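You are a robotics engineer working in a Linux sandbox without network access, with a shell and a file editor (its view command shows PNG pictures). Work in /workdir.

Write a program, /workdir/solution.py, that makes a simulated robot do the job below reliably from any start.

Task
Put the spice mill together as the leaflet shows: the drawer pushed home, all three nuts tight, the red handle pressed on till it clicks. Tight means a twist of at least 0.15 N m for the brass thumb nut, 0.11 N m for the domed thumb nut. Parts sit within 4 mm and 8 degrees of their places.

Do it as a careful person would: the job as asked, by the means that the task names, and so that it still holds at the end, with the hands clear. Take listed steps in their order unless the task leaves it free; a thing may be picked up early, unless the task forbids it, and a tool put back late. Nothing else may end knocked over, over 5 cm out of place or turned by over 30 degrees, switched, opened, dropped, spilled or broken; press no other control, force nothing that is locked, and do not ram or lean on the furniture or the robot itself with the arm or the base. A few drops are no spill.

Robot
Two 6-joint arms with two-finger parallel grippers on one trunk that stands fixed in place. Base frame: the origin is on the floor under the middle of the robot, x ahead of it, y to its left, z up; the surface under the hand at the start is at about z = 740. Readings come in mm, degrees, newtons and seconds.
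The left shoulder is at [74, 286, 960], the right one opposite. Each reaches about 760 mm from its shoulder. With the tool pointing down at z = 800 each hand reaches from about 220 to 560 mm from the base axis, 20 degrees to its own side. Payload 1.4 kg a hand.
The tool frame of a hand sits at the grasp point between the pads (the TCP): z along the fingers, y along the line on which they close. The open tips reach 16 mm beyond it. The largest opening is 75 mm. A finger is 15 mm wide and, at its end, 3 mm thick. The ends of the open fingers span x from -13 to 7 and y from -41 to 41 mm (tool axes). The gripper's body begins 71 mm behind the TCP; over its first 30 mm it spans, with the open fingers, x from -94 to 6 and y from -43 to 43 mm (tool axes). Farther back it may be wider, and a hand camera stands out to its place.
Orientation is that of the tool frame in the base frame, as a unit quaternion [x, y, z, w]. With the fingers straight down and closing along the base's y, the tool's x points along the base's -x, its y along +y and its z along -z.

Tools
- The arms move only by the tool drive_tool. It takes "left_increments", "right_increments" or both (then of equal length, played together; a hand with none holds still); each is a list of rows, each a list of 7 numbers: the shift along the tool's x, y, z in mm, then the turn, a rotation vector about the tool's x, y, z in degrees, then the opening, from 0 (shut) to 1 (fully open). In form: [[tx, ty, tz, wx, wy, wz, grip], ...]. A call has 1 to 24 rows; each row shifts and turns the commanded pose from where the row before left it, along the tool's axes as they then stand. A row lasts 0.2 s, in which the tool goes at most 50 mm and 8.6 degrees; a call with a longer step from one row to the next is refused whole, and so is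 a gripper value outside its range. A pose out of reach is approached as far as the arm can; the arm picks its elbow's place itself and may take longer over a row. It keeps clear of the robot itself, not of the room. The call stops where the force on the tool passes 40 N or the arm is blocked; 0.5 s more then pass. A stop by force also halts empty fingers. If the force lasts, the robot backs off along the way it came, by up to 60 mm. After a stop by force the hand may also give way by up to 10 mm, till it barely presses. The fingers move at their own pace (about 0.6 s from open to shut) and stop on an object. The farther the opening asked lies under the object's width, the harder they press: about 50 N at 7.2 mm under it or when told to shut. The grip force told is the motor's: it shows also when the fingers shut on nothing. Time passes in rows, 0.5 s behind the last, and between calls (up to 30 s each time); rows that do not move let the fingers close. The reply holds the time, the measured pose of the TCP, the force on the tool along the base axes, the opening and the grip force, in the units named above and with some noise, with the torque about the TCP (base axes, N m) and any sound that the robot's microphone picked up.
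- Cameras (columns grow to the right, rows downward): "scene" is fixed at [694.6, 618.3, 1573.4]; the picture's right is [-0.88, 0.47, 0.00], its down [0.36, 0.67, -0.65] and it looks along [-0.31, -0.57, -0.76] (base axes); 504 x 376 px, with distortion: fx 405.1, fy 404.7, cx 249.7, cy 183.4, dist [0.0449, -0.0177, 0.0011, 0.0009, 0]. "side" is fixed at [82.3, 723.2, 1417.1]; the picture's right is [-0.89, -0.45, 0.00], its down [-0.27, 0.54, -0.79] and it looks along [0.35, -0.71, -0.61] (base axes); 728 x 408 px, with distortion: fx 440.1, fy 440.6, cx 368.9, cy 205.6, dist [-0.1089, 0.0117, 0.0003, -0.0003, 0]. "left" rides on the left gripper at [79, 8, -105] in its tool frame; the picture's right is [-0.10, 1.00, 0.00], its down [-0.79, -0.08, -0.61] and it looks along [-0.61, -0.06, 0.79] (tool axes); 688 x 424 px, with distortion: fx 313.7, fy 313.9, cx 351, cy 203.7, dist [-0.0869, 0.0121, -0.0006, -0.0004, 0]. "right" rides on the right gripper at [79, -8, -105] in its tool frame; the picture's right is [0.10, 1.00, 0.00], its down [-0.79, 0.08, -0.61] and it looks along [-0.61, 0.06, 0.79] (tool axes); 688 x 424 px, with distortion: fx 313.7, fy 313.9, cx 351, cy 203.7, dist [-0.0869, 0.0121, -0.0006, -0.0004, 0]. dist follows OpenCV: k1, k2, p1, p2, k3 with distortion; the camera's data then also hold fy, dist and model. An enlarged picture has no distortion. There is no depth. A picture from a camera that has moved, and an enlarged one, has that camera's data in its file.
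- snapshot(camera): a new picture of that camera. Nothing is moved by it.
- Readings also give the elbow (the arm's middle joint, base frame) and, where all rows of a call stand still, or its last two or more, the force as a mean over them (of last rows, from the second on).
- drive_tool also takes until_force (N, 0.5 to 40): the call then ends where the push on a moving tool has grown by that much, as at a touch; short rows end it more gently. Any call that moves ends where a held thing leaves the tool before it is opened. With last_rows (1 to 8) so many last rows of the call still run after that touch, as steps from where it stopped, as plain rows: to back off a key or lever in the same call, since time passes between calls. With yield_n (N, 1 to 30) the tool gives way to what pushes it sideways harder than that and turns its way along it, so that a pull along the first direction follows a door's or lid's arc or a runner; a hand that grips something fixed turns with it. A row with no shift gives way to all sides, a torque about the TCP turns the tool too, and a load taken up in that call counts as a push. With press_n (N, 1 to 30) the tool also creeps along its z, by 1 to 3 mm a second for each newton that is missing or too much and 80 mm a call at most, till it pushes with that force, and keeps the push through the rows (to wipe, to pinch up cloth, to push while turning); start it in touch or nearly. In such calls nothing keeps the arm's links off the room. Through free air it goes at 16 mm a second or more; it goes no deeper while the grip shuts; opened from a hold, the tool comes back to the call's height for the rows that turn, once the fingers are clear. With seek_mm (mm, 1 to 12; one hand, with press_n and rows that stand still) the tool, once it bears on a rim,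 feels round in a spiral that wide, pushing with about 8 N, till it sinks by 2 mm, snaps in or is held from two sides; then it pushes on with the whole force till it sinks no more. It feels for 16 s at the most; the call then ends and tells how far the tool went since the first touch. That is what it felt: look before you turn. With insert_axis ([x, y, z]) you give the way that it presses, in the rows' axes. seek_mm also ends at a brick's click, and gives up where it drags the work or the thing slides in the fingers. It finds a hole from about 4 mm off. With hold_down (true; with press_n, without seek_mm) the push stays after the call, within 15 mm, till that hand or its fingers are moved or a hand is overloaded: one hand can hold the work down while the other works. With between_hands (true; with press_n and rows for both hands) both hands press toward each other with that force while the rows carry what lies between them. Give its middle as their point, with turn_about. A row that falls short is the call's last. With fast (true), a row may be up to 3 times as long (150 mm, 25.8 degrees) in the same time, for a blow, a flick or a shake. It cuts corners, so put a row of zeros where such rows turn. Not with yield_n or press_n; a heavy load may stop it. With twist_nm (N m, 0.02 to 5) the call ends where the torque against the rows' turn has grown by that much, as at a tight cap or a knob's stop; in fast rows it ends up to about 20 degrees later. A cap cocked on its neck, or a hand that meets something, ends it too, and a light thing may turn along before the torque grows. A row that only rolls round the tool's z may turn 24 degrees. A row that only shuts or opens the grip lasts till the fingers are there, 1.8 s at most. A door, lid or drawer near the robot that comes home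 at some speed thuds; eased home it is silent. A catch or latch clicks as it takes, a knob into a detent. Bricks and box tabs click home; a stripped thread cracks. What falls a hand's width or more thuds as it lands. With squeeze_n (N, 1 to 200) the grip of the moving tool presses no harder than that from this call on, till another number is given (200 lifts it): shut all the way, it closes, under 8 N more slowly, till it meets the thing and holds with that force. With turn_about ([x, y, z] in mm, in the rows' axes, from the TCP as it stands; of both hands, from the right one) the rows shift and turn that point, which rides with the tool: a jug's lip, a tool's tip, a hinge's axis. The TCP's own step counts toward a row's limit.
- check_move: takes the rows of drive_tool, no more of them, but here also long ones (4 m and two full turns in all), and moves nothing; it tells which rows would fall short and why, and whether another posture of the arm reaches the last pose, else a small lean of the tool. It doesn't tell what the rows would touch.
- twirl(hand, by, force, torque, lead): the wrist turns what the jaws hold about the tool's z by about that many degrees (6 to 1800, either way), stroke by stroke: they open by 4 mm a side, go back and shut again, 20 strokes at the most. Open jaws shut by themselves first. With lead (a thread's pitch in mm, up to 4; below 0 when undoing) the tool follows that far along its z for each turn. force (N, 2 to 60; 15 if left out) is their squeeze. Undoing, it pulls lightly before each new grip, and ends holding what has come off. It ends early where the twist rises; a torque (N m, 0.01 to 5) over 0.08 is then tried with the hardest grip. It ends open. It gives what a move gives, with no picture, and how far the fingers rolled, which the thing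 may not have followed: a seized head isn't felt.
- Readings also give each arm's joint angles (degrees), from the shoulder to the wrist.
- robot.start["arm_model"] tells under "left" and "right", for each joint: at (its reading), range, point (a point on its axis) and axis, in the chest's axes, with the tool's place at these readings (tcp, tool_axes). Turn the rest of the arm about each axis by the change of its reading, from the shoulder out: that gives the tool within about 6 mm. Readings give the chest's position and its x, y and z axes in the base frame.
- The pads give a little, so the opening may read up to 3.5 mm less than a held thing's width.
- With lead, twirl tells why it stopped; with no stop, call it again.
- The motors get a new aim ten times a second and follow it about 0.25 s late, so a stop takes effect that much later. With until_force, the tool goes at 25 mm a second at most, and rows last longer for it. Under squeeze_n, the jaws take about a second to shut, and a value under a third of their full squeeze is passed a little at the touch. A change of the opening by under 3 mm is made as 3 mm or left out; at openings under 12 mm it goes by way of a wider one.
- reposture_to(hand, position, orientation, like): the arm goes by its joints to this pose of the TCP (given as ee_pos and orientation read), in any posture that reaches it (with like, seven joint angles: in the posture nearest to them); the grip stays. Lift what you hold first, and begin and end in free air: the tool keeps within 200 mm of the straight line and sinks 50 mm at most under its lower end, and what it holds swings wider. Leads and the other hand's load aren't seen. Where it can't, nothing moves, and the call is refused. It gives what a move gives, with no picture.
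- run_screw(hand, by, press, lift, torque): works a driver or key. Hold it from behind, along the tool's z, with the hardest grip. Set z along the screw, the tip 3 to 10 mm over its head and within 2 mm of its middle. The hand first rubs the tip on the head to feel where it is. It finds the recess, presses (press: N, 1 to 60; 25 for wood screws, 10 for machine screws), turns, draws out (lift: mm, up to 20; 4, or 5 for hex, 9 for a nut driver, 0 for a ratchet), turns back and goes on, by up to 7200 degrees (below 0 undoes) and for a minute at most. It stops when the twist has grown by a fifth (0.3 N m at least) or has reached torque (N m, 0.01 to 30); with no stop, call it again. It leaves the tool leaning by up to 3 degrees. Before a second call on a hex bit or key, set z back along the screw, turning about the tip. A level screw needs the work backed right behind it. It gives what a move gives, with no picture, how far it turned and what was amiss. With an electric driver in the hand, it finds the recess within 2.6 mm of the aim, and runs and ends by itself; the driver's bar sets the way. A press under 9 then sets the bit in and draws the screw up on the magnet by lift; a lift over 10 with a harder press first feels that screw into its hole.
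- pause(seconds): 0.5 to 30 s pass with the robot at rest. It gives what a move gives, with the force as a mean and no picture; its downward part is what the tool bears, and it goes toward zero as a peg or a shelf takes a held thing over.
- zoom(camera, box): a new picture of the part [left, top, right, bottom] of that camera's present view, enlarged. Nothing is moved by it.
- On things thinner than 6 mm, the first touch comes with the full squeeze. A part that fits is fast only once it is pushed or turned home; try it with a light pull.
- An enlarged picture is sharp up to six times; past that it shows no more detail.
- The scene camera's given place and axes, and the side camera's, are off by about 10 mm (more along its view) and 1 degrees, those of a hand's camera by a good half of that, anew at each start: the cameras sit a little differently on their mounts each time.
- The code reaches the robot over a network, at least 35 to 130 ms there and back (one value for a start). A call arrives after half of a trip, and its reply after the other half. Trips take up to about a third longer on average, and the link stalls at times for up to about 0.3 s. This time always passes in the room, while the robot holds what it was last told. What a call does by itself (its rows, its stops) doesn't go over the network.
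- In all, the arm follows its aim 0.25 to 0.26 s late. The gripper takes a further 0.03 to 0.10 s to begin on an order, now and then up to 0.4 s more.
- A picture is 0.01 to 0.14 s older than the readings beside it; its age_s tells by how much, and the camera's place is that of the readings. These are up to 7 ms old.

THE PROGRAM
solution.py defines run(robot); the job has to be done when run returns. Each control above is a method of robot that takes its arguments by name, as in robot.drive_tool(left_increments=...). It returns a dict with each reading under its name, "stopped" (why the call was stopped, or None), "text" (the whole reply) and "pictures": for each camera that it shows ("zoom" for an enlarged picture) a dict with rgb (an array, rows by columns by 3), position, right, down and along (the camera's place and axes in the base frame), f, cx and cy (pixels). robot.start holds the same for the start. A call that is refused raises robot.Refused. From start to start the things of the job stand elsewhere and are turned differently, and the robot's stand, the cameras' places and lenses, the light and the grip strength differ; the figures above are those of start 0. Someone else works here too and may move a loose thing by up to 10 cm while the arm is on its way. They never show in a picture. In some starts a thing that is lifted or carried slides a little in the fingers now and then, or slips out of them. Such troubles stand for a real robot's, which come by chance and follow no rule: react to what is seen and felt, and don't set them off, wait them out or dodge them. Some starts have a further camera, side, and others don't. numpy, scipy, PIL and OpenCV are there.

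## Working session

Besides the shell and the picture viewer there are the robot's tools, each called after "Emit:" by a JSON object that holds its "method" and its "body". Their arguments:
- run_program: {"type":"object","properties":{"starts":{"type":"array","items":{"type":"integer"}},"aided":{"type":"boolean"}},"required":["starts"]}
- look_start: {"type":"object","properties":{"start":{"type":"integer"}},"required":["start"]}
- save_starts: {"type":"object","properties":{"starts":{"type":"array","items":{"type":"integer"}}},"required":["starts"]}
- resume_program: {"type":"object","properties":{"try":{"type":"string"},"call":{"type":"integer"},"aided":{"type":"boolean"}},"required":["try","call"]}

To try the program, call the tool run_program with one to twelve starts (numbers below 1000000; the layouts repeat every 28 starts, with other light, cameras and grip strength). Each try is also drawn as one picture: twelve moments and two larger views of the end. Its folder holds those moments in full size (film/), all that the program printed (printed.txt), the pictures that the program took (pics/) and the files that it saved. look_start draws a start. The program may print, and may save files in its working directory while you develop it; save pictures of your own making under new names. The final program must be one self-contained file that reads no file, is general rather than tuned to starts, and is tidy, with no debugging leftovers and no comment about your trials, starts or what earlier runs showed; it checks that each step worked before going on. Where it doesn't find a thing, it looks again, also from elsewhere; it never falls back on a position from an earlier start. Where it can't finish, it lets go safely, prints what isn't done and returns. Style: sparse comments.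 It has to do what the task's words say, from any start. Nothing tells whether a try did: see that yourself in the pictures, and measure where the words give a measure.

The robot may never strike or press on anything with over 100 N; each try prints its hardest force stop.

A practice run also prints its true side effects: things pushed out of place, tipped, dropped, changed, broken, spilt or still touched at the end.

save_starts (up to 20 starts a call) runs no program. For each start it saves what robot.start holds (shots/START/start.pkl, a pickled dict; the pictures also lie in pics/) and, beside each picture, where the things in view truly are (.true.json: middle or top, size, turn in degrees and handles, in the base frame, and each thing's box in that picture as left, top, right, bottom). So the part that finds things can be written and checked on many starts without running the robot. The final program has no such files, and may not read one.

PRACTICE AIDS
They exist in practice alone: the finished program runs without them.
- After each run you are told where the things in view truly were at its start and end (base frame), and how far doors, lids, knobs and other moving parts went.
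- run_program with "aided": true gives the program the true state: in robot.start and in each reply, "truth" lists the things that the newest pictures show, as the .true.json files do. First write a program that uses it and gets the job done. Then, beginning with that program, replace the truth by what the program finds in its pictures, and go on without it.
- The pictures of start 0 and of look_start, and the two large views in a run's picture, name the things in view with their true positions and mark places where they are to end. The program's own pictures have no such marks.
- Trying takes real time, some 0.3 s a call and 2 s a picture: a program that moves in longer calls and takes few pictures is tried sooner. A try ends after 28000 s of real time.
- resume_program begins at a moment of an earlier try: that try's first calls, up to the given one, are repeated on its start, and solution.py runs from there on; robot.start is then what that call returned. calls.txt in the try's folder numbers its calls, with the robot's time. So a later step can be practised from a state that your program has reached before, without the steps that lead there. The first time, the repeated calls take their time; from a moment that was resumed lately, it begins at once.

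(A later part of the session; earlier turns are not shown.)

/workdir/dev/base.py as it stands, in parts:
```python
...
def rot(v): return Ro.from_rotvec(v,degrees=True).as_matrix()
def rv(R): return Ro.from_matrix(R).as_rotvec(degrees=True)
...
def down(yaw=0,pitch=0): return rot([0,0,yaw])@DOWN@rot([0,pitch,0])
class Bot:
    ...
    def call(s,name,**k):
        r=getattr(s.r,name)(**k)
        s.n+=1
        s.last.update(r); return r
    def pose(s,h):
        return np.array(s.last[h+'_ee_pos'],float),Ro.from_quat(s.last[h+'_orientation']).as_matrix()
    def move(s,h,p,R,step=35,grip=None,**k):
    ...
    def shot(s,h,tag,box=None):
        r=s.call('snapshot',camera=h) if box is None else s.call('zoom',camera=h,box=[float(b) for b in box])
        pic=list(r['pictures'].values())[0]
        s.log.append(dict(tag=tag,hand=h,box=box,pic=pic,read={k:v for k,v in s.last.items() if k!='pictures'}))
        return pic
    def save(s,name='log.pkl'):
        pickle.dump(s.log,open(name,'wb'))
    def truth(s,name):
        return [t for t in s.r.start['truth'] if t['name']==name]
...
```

View /tmp/m.png

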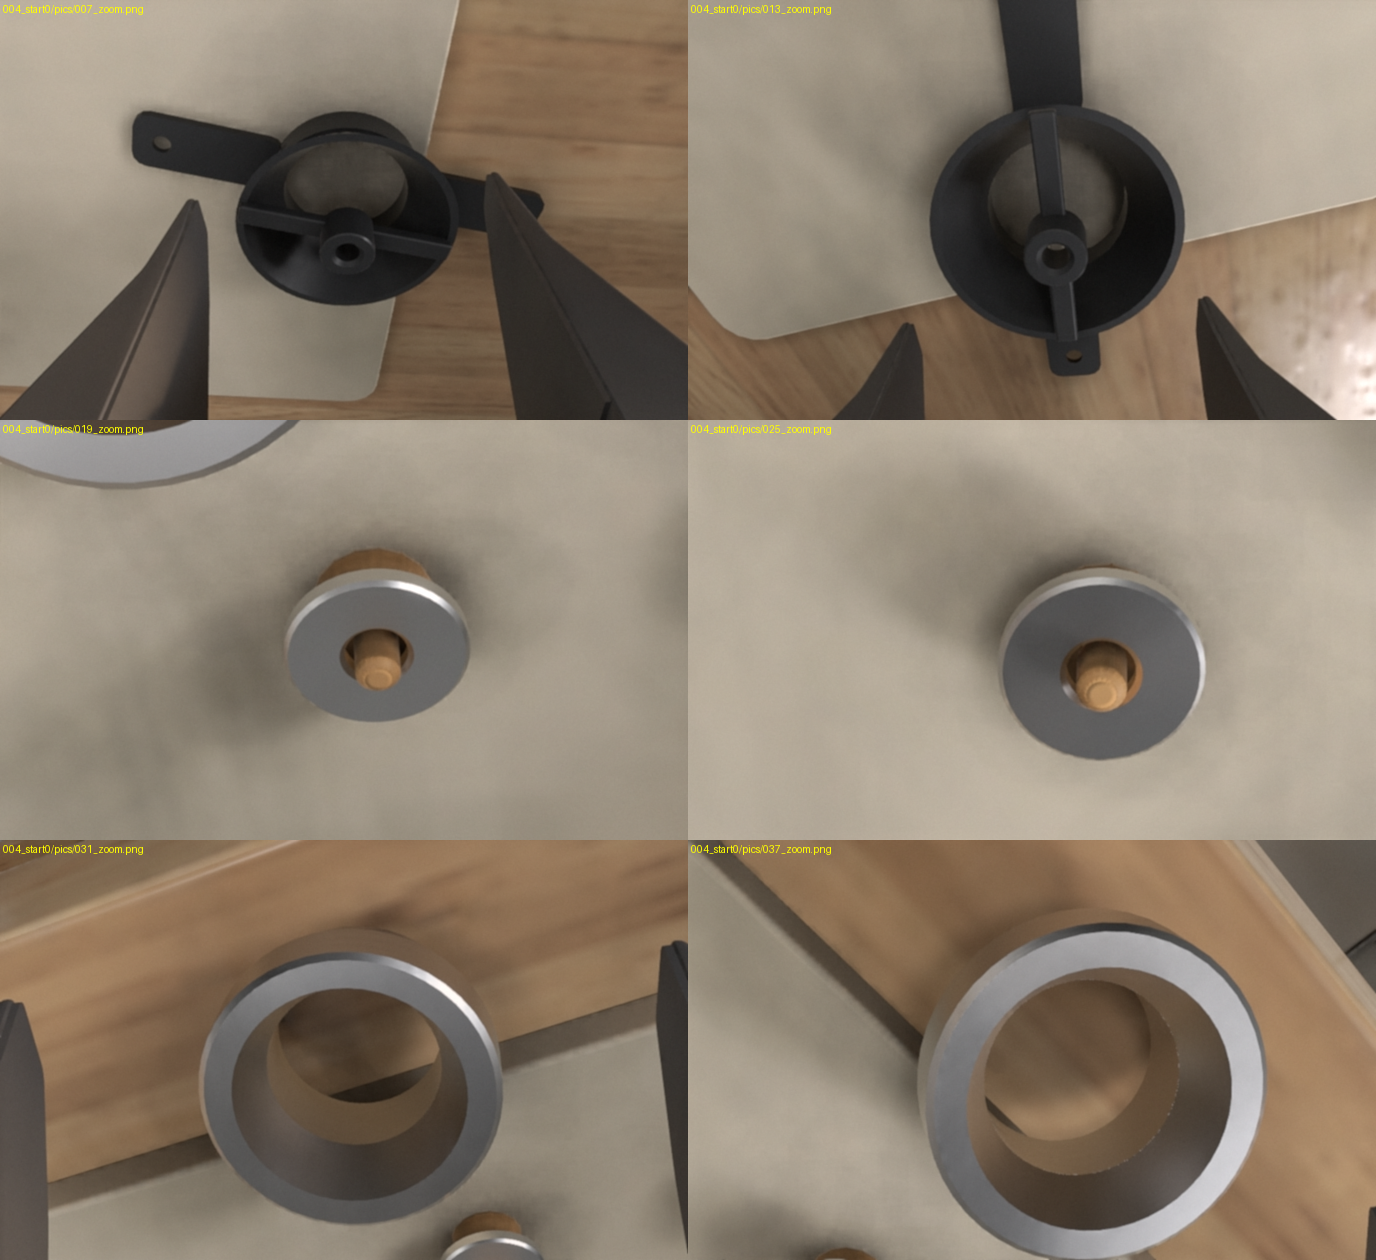

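View /tmp/m2.png

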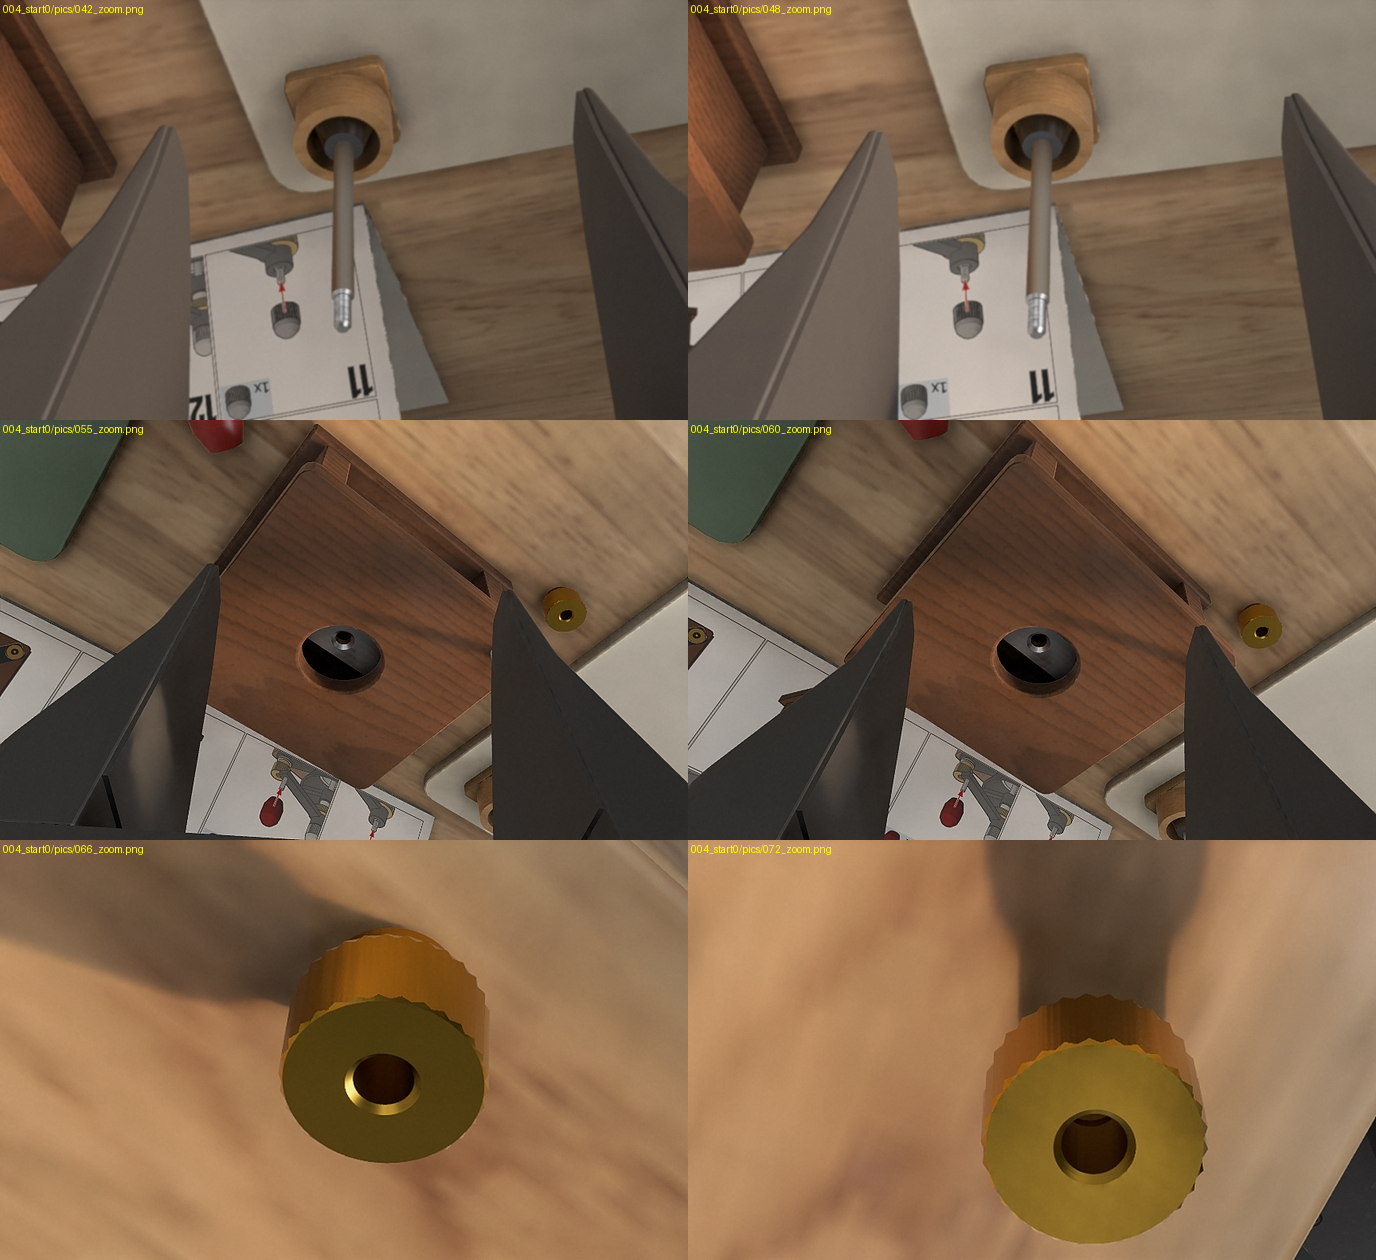

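View /tmp/m3.png

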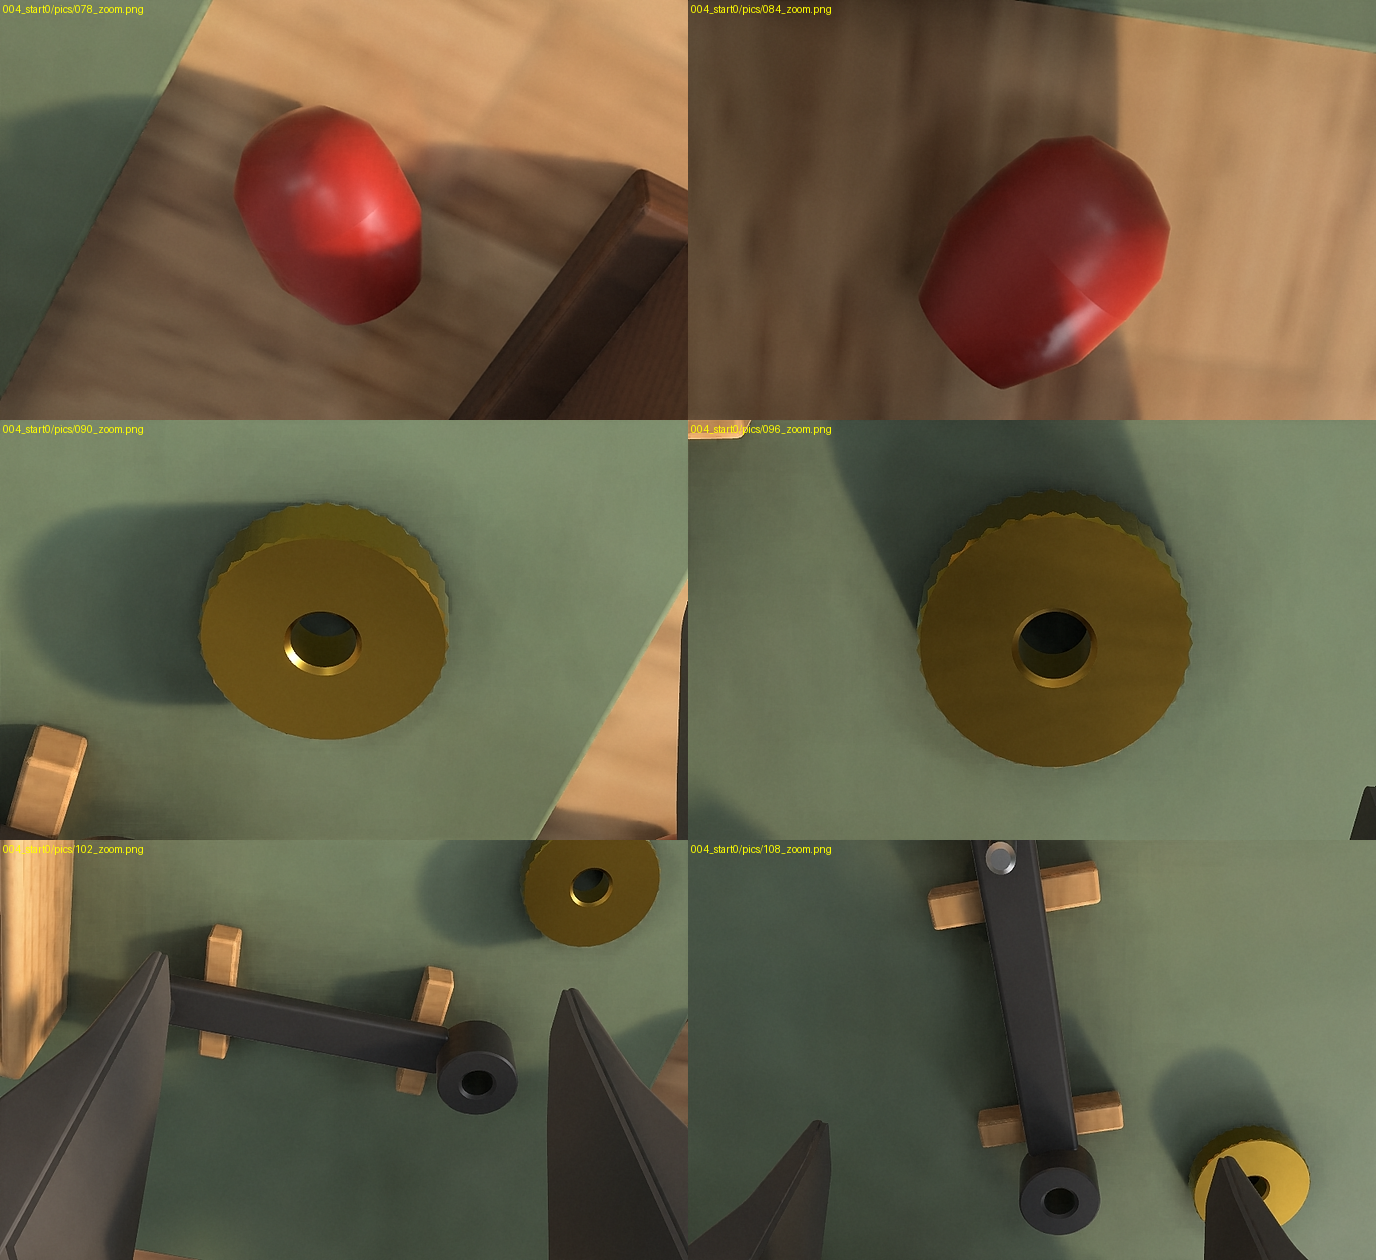

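View /tmp/m4.png

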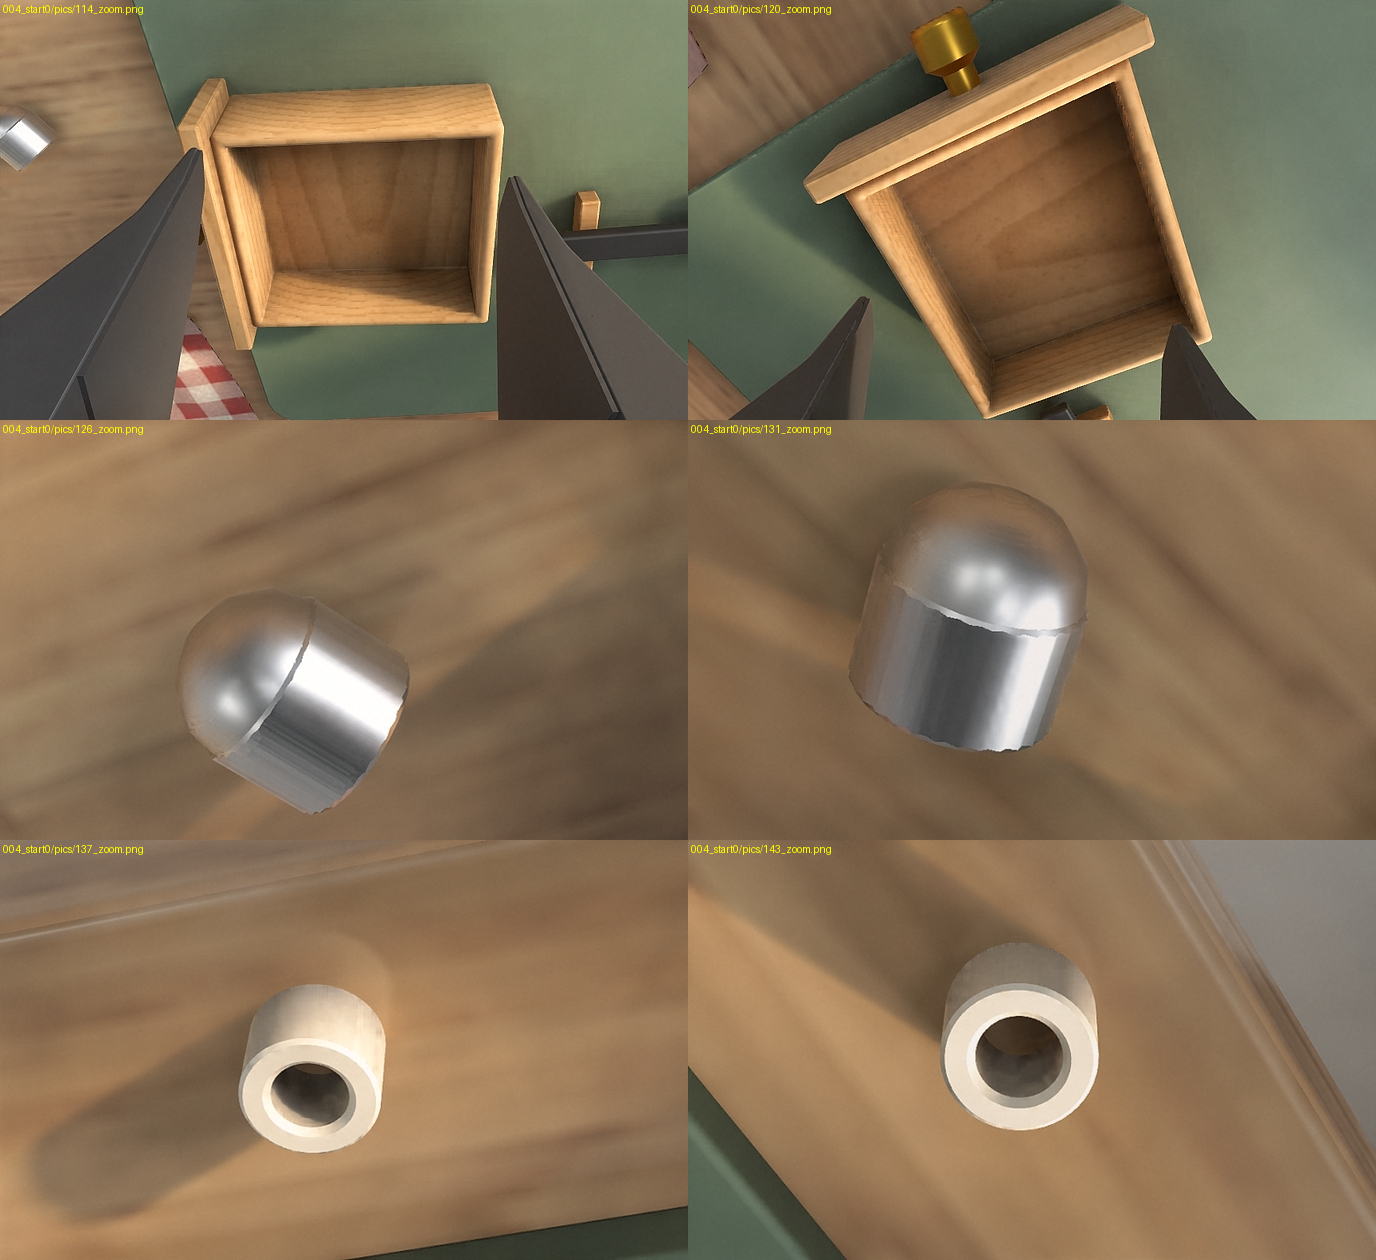

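```bash
cd /workdir; cat > dev/kin.py <<'E'
class Arm:
    def __init__(s,m,chest=(0,0,960)):
        k=[0,1,3,4,5,6]
        s.q0=np.array(m['at'])[k]; s.lim=np.array(m['range'])[k]
        s.pt=np.array(m['point'])[k]+chest; s.ax=np.array(m['axis'])[k]; s.ax/=np.linalg.norm(s.ax,axis=1)[:,None]
        s.p0=np.array(m['tcp'])+chest; s.R0=Ro.from_matrix(np.array(m['tool_axes']).T).as_matrix()
    def fk(s,q,full=False):
        R=np.eye(3);t=np.zeros(3);P=[];A=[]
        for i in range(6):
            P.append(R@s.pt[i]+t);A.append(R@s.ax[i])
            Q=rot(s.ax[i]*(q[i]-s.q0[i])); t=t+R@(s.pt[i]-Q@s.pt[i]); R=R@Q
        p=R@s.p0+t;R=R@s.R0
        return (p,R,np.array(P),np.array(A)) if full else (p,R)
    def ik(s,p,R,q=None):
        q=np.array(s.q0 if q is None else q,float)
        for it in range(60):
            pp,RR,P,A=s.fk(q,True)
            e=np.r_[p-pp,np.radians(rv(R@RR.T))*200]
            if np.linalg.norm(e)<.05: break
            J=np.vstack([np.cross(A,pp-P).T,A.T*200])
            d=np.degrees(np.linalg.solve(J.T@J+np.eye(6)*25,J.T@e)); d*=min(1,15/np.abs(d).max())
            q=np.clip(q+d,s.lim[:,0],s.lim[:,1])
        return q,np.linalg.norm(e)
E
cat > dev/t1.py <<'E'
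exec(open('dev/base.py').read());exec(open('dev/kin.py').read())
st=pickle.load(open('shots/0/start.pkl','rb'))
L=pickle.load(open('runs/004_start0/log.pkl','rb'))
for e in L[::2]:
    h=e['hand'];a=Arm(st['arm_model'][h]);r=e['read']
    q=np.array(r[h+'_joint angles'])[[0,1,3,4,5,6]]
    p,R=a.fk(q);Rr=Ro.from_quat(r[h+'_orientation']).as_matrix()
    pic=e['pic'];C=np.array([pic['right'],pic['down'],pic['along']]).T
    print(h,q,np.round(p-r[h+'_ee_pos'],1),np.round(rv(R.T@Rr),2),np.round(Rr.T@(pic['position']-r[h+'_ee_pos']),1),np.round(rv(Rr.T@C),2),r[h+'_contact_force'],r[h+'_ft_torque'])
print(L[1]['read']['truth'])
print(L[1]['pic'].keys(),L[0]['pic'].keys())
for s in range(14):
    st=pickle.load(open(f'shots/{s}/start.pkl','rb'))
    print(s,st['left_ee_pos'],st['right_ee_pos'],list(st['pictures']),[(k,v['rgb'].shape,v['f'],v['cx'],v['cy'],v.get('dist'),v.get('model')) for k,v in st['pictures'].items() if k in('left','right')])
E
python3 dev/t1.py; pip list 2>/dev/null
```

```text
left [-7.3 35.8 88.4 55.8 89.6  0.1] [ 0.3 -0.  -0.1] [ 0.06  0.02 -0.06] [  79.1    8.4 -105.6] [-28.48 -31.35  91.78] [-1.3, 0.3, 1.0] [-0.02, 0.03, -0.02]
left [-12.8  39.8  81.4  58.8  90.1  64.4] [ 0.2 -0.1 -0.3] [ 0.05  0.09 -0.14] [  79.2    8.5 -105.5] [-28.52 -31.19  91.91] [-3.2, -0.6, 0.1] [0.01, 0.0, -0.01]
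left [ 15.   25.  115.3  39.1  90.1   0.2] [-0.1  0.1 -0.2] [0.03 0.03 0.01] [  79.9    8.7 -105. ] [-28.49 -31.45  91.68] [0.3, 0.3, 1.1] [-0.01, 0.01, 0.02]
left [  8.1  27.1 111.4  41.2  89.9  63.3] [-0.  -0.3 -0.3] [-0.05  0.05  0.01] [  79.2    8.6 -105.3] [-28.39 -31.45  91.68] [0.7, 0.4, 1.5] [-0.01, 0.0, 0.02]
left [ 19.5  12.1 130.4  37.2  89.8   0.3] [ 0.2 -0.3 -0.1] [-0.01  0.03  0.02] [  79.8    8.3 -105.7] [-28.52 -31.39  91.61] [0.2, 0.4, -0.8] [0.03, 0.0, 0.01]
left [ 11.4  16.3 124.6  39.1  90.1  61.9] [ 0.6 -0.2  0.2] [-0.05  0.04 -0.07] [  79.     8.5 -105.6] [-28.44 -31.33  91.75] [-0.2, 1.0, 1.0] [0.02, 0.08, -0.01]
left [17.1 52.7 38.  88.1 90.1  6.6] [0.  0.3 0.3] [-0.03  0.05  0.17] [  79.8    8.7 -105.4] [-28.43 -31.37  91.57] [-0.3, 0.4, 0.3] [0.01, -0.03, 0.02]
left [16.9 54.3 36.8 87.3 90.1 10.9] [-0.2 -0.3  0.1] [-0.06 -0.03 -0.04] [  79.8    8.3 -105.4] [-28.38 -31.42  91.64] [-1.2, 0.2, -0.1] [0.0, 0.02, 0.01]
right [26.8 52.6 41.4 86.1 89.8  0. ] [-0.1 -0.4 -0.3] [-0.02 -0.16 -0.02] [  78.3   -8.4 -104.6] [-30.44 -27.69  81.02] [-1.0, -1.0, -0.6] [0.02, 0.0, -0.02]
right [27.  53.7 38.2 86.  90.  -3.9] [-0.2 -0.5 -0.1] [-0.   -0.13  0.05] [  78.4   -8.3 -104.5] [-30.55 -27.62  80.99] [-1.3, -0.3, -0.4] [0.05, -0.09, -0.03]
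right [ 30.5  20.9 124.6  34.   90.    0.3] [-0.6 -0.1 -0.2] [ 0.04 -0.09 -0.07] [  78.8   -7.7 -104.8] [-30.54 -27.66  81.03] [-1.9, -0.4, 1.1] [0.01, -0.01, -0.01]
right [ 38.4  22.6 121.   35.7  90.  -62.1] [-0.   0.1  0. ] [-0.01 -0.03 -0.05] [  79.    -8.5 -104.7] [-30.52 -27.67  81.12] [-0.1, 0.2, 0.7] [0.0, 0.02, -0.01]
right [16.2 34.9 85.  59.7 90.   0.2] [0.3 0.4 0.1] [0.05 0.06 0.13] [  78.3   -8.  -104.5] [-30.61 -27.62  81.01] [0.9, 0.4, -0.5] [0.01, 0.02, 0.02]
right [ 20.9  49.   61.4  69.8  90.  -65.3] [-0.2 -0.6 -0.1] [ 0.11 -0.   -0.07] [  79.3   -8.8 -104.4] [-30.61 -27.67  81.08] [1.2, -0.3, 1.2] [-0.01, -0.05, -0.04]
right [ 6.9 39.2 92.6 47.7 90.3 -0.3] [ 0.2  0.2 -0.1] [-0.04 -0.06 -0.02] [  78.2   -7.5 -104.6] [-30.45 -27.66  81.1 ] [-0.3, 1.1, 0.3] [-0.02, 0.03, 0.0]
right [ 12.9  41.2  89.2  49.3  90.  -64.3] [-0.3  0.1 -0.2] [-0.03  0.02  0.02] [  78.7   -8.3 -104.7] [-30.47 -27.76  81.  ] [0.4, 0.8, 0.8] [0.0, 0.01, 0.0]
right [-0.6 46.  74.4 59.4 90.1  0.2] [-0.4 -0.  -0.4] [ 0.01 -0.15  0.  ] [  78.4   -7.6 -104.7] [-30.55 -27.62  81.01] [-0.2, 0.6, 0.0] [0.0, 0.02, 0.0]
right [  4.2  49.9  66.5  63.   89.8 -65. ] [0.1 0.3 0.2] [-0.04  0.03 -0.02] [  79.    -8.5 -104.2] [-30.52 -27.67  81.1 ] [1.6, -0.4, 1.1] [-0.02, 0.02, -0.02]
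right [-19.   39.3  79.9  60.2  90.1   0.2] [ 0.1 -0.3 -0. ] [ 0.03 -0.01 -0.09] [  78.4   -8.  -104.3] [-30.62 -27.72  81.17] [-0.9, -0.2, 0.4] [0.0, 0.02, -0.02]
right [-14.   47.9  65.8  66.   89.9 -64.8] [-0.  -0.8  0.3] [-0.02  0.06 -0.13] [  79.    -8.4 -104.5] [-30.6  -27.78  81.09] [0.6, 0.1, 1.1] [0.01, 0.02, -0.03]
right [-35.3  53.7  66.9  59.5  90.    0.1] [-0.   0.1  0.1] [ 0.03  0.01 -0.01] [  78.7   -7.1 -104.8] [-30.62 -27.77  81.09] [-0.1, -0.8, 0.5] [0.01, 0.03, 0.0]
right [-30.4  55.7  63.2  60.9  90.  -64.9] [-0.2  0.4 -0.5] [ 0.11 -0.07 -0.05] [  78.2   -8.2 -104.7] [-30.56 -27.58  81.08] [-3.9, 2.1, 0.3] [-0.03, 0.0, -0.03]
right [-24.2  17.2 130.6  32.   89.8   0.7] [-0.2  0.2 -0.1] [ 0.04 -0.01  0.06] [  78.3   -7.4 -104.4] [-30.6  -27.68  80.97] [-1.0, 0.1, 0.8] [0.04, 0.06, 0.01]
right [-16.4  18.  128.9  32.5  90.1 -61.9] [ 0.5 -0.1 -0.2] [ 0.03 -0.05 -0.04] [  78.5   -8.8 -104.4] [-30.49 -27.6   81.1 ] [-0.8, -0.5, 1.1] [-0.02, 0.02, 0.03]
[{'name': 'wooden mill body', 'centre': [534.0, -60.0, 790.0], 'size': [144.0, 142.0, 100.0], 'yaw': -90.0, 'tilt': 0, 'foot_top_z': [740.0, 840.0]}, {'name': 'mill drawer', 'centre': [483.0, -446.0, 771.0], 'size': [106.0, 128.0, 42.0], 'yaw': -4.0, 'tilt': 0, 'foot_top_z': [750.0, 792.0]}, {'name': 'ring burr', 'centre': [319.0, 209.0, 759.0], 'size': [49.0, 49.0, 28.0], 'yaw': 174.0, 'tilt': 16, 'foot_top_z': [738.0, 780.0]}, {'name': 'burr spindle', 'centre': [589.0, 130.0, 814.0], 'size': [27.0, 27.0, 124.0], 'yaw': -90.0, 'tilt': 0, 'foot_top_z': [752.0, 876.0]}, {'name': 'iron hopper', 'centre': [471.0, 352.0, 775.0], 'size': [176.0, 84.0, 50.0], 'yaw': 81.0, 'tilt': 0, 'foot_top_z': [750.0, 800.0]}, {'name': 'washer', 'centre': [379.0, 215.0, 759.0], 'size': [21.0, 21.0, 3.0], 'yaw': -90.0, 'tilt': 0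, 'foot_top_z': [758.0, 761.0]}, {'name': 'washer', 'centre': [379.0, 275.0, 759.0], 'size': [21.0, 21.0, 3.0], 'yaw': -90.0, 'tilt': 0, 'foot_top_z': [758.0, 761.0]}, {'name': 'white spacer', 'centre': [306.0, -415.0, 746.0], 'size': [16.0, 16.0, 12.0], 'yaw': -67.0, 'tilt': 0, 'foot_top_z': [740.0, 752.0]}, {'name': 'brass setting wheel', 'centre': [459.0, -250.0, 754.0], 'size': [34.0, 34.0, 9.0], 'yaw': 72.0, 'tilt': 0, 'foot_top_z': [750.0, 759.0]}, {'name': 'iron crank', 'centre': [514.0, -307.0, 771.0], 'size': [107.0, 22.0, 24.0], 'yaw': -90.0, 'tilt': 0, 'foot_top_z': [759.0, 783.0]}, {'name': 'brass thumb nut', 'centre': [317.0, -149.0, 750.0], 'size': [23.0, 23.0, 20.0], 'yaw': 134.0, 'tilt': 0, 'foot_top_z': [740.0, 760.0]}, {'name': 'brass thumb nut', 'centre': [459.0, 41.0, 750.0], 'size': [23.0, 23.0, 20.0], 'yaw': 18.0, 'tilt': 0, 'foot_top_z': [740.0, 760.0]}, {'name': 'domed thumb nut', 'centre': [441.0, -570.0, 751.0], 'size': [22.0, 22.0, 23.0], 'yaw': -61.0, 'tilt': 90, 'foot_top_z': [736.0, 767.0]}, {'name': 'red crank handle', 'centre': [494.0, -174.0, 753.0], 'size': [26.0, 26.0, 33.0], 'yaw': -166.0, 'tilt': 90, 'foot_top_z': [740.0, 766.0]}, {'name': 'cream parts board', 'centre': [489.0, 235.0, 760.0], 'size': [300.0, 300.0, 40.0], 'yaw': -90.0, 'tilt': 0, 'foot_top_z': [740.0, 780.0]}, {'name': 'green parts board', 'centre': [489.0, -355.0, 749.0], 'size': [300.0, 300.0, 19.0], 'yaw': -90.0, 'tilt': 0, 'foot_top_z': [740.0, 759.0]}]
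dict_keys(['position', 'right', 'down', 'along', 'f', 'cx', 'cy', 'age_s', 'rgb']) dict_keys(['position', 'right', 'down', 'along', 'f', 'cx', 'cy', 'fy', 'dist', 'model', 'age_s', 'rgb'])
0 [267.2, 55.5, 988.5] [351.6, -239.3, 987.9] ['scene', 'right', 'left', 'side'] [('right', (424, 688, 3), 313.7, 351.0, 203.7, array([-0.0869,  0.0121, -0.0006, -0.0004,  0.    ]), 'radial'), ('left', (424, 688, 3), 313.7, 351.0, 203.7, array([-0.0869,  0.0121, -0.0006, -0.0004,  0.    ]), 'radial')]
1 [284.7, 434.8, 987.7] [333.5, -212.5, 988.0] ['scene', 'right', 'left', 'side'] [('right', (424, 688, 3), 313.7, 351.0, 203.7, array([-0.0869,  0.0121, -0.0006, -0.0004,  0.    ]), 'radial'), ('left', (424, 688, 3), 313.7, 351.0, 203.7, array([-0.0869,  0.0121, -0.0006, -0.0004,  0.    ]), 'radial')]
2 [272.9, 16.2, 988.7] [207.7, -515.7, 1014.9] ['scene', 'right', 'left', 'side'] [('right', (424, 688, 3), 313.7, 351.0, 203.7, array([-0.0869,  0.0121, -0.0006, -0.0004,  0.    ]), 'radial'), ('left', (424, 688, 3), 313.7, 351.0, 203.7, array([-0.0869,  0.0121, -0.0006, -0.0004,  0.    ]), 'radial')]
3 [292.0, 416.2, 985.2] [317.8, -233.6, 988.2] ['scene', 'right', 'left', 'side'] [('right', (424, 688, 3), 313.7, 351.0, 203.7, array([-0.0869,  0.0121, -0.0006, -0.0004,  0.    ]), 'radial'), ('left', (424, 688, 3), 313.7, 351.0, 203.7, array([-0.0869,  0.0121, -0.0006, -0.0004,  0.    ]), 'radial')]
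4 [306.1, 129.8, 988.5] [260.7, -81.2, 987.9] ['scene', 'right', 'left', 'side'] [('right', (424, 688, 3), 313.7, 351.0, 203.7, array([-0.0869,  0.0121, -0.0006, -0.0004,  0.    ]), 'radial'), ('left', (424, 688, 3), 313.7, 351.0, 203.7, array([-0.0869,  0.0121, -0.0006, -0.0004,  0.    ]), 'radial')]
5 [269.2, 40.2, 988.5] [335.2, -209.2, 987.8] ['scene', 'right', 'left', 'side'] [('right', (424, 688, 3), 313.7, 351.0, 203.7, array([-0.0869,  0.0121, -0.0006, -0.0004,  0.    ]), 'radial'), ('left', (424, 688, 3), 313.7, 351.0, 203.7, array([-0.0869,  0.0121, -0.0006, -0.0004,  0.    ]), 'radial')]
6 [273.3, -3.7, 989.1] [265.6, -292.0, 988.2] ['scene', 'right', 'left', 'side'] [('right', (424, 688, 3), 313.7, 351.0, 203.7, array([-0.0869,  0.0121, -0.0006, -0.0004,  0.    ]), 'radial'), ('left', (424, 688, 3), 313.7, 351.0, 203.7, array([-0.0869,  0.0121, -0.0006, -0.0004,  0.    ]), 'radial')]
7 [279.2, 435.8, 987.5] [326.2, -222.5, 988.4] ['scene', 'right', 'left', 'side'] [('right', (424, 688, 3), 313.7, 351.0, 203.7, array([-0.0869,  0.0121, -0.0006, -0.0004,  0.    ]), 'radial'), ('left', (424, 688, 3), 313.7, 351.0, 203.7, array([-0.0869,  0.0121, -0.0006, -0.0004,  0.    ]), 'radial')]
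8 [272.9, 445.6, 986.7] [250.8, -106.5, 1028.4] ['scene', 'right', 'left', 'side'] [('right', (424, 688, 3), 313.7, 351.0, 203.7, array([-0.0869,  0.0121, -0.0006, -0.0004,  0.    ]), 'radial'), ('left', (424, 688, 3), 313.7, 351.0, 203.7, array([-0.0869,  0.0121, -0.0006, -0.0004,  0.    ]), 'radial')]
9 [266.6, 60.2, 988.8] [240.7, -484.8, 989.2] ['scene', 'right', 'left', 'side'] [('right', (424, 688, 3), 313.7, 351.0, 203.7, array([-0.0869,  0.0121, -0.0006, -0.0004,  0.    ]), 'radial'), ('left', (424, 688, 3), 313.7, 351.0, 203.7, array([-0.0869,  0.0121, -0.0006, -0.0004,  0.    ]), 'radial')]
10 [308.3, 375.9, 986.7] [287.9, -269.8, 1024.3] ['scene', 'right', 'left', 'side'] [('right', (424, 688, 3), 313.7, 351.0, 203.7, array([-0.0869,  0.0121, -0.0006, -0.0004,  0.    ]), 'radial'), ('left', (424, 688, 3), 313.7, 351.0, 203.7, array([-0.0869,  0.0121, -0.0006, -0.0004,  0.    ]), 'radial')]
11 [272.9, 23.0, 988.6] [200.3, -526.2, 988.2] ['scene', 'right', 'left', 'side'] [('right', (424, 688, 3), 313.7, 351.0, 203.7, array([-0.0869,  0.0121, -0.0006, -0.0004,  0.    ]), 'radial'), ('left', (424, 688, 3), 313.7, 351.0, 203.7, array([-0.0869,  0.0121, -0.0006, -0.0004,  0.    ]), 'radial')]
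12 [259.6, 83.0, 988.7] [259.0, -467.3, 987.9] ['scene', 'right', 'left', 'side'] [('right', (424, 688, 3), 313.7, 351.0, 203.7, array([-0.0869,  0.0121, -0.0006, -0.0004,  0.    ]), 'radial'), ('left', (424, 688, 3), 313.7, 351.0, 203.7, array([-0.0869,  0.0121, -0.0006, -0.0004,  0.    ]), 'radial')]
13 [293.9, 411.1, 985.5] [327.4, -219.0, 988.1] ['scene', 'right', 'left', 'side'] [('right', (424, 688, 3), 313.7, 351.0, 203.7, array([-0.0869,  0.0121, -0.0006, -0.0004,  0.    ]), 'radial'), ('left', (424, 688, 3), 313.7, 351.0, 203.7, array([-0.0869,  0.0121, -0.0006, -0.0004,  0.    ]), 'radial')]
```

```bash
cd /workdir; cat > dev/e2.py <<'E'
def run(robot):
    b=Bot(robot); t0=time.time()
    rng=np.random.default_rng(1)
    b.move('left',[250,400,1000],down())
    h='right'
    arm=Arm(robot.start['arm_model'][h])
    mill=np.array(b.truth('wooden mill body')[0]['centre'])
    for g in (1,0.5,0.25,0):
        b.move(h,b.pose(h)[0],b.pose(h)[1],grip=g); b.call('pause',seconds=1)
        b.shot(h,'grip%s'%g,[250,120,450,300] if g<.6 else [200,120,500,300])
    b.shot(h,'grip0')
    b.grip[h]=1
    n=0
    while n<30:
        yaw=rng.uniform(-70,100);pitch=rng.choice([0,0,0,-15,-25,-35,10])
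        p=np.array([rng.uniform(280,480),rng.uniform(-450,-20),rng.uniform(885,960)])
        R=down(yaw,pitch)
        q,e=arm.ik(p,R)
        if e>.1 or (q<arm.lim[:,0]+4).any() or (q>arm.lim[:,1]-4).any(): continue
        n+=1
        b.move(h,p,R,step=45)
        b.shot(h,'cal')
        print(np.round(p),b.pose(h)[0]-p,np.round(rv(R.T@b.pose(h)[1]),2),round(time.time()-t0,1))
    b.save()
E
cat dev/base.py dev/kin.py dev/e2.py > solution.py
```

```text
(no output)
```

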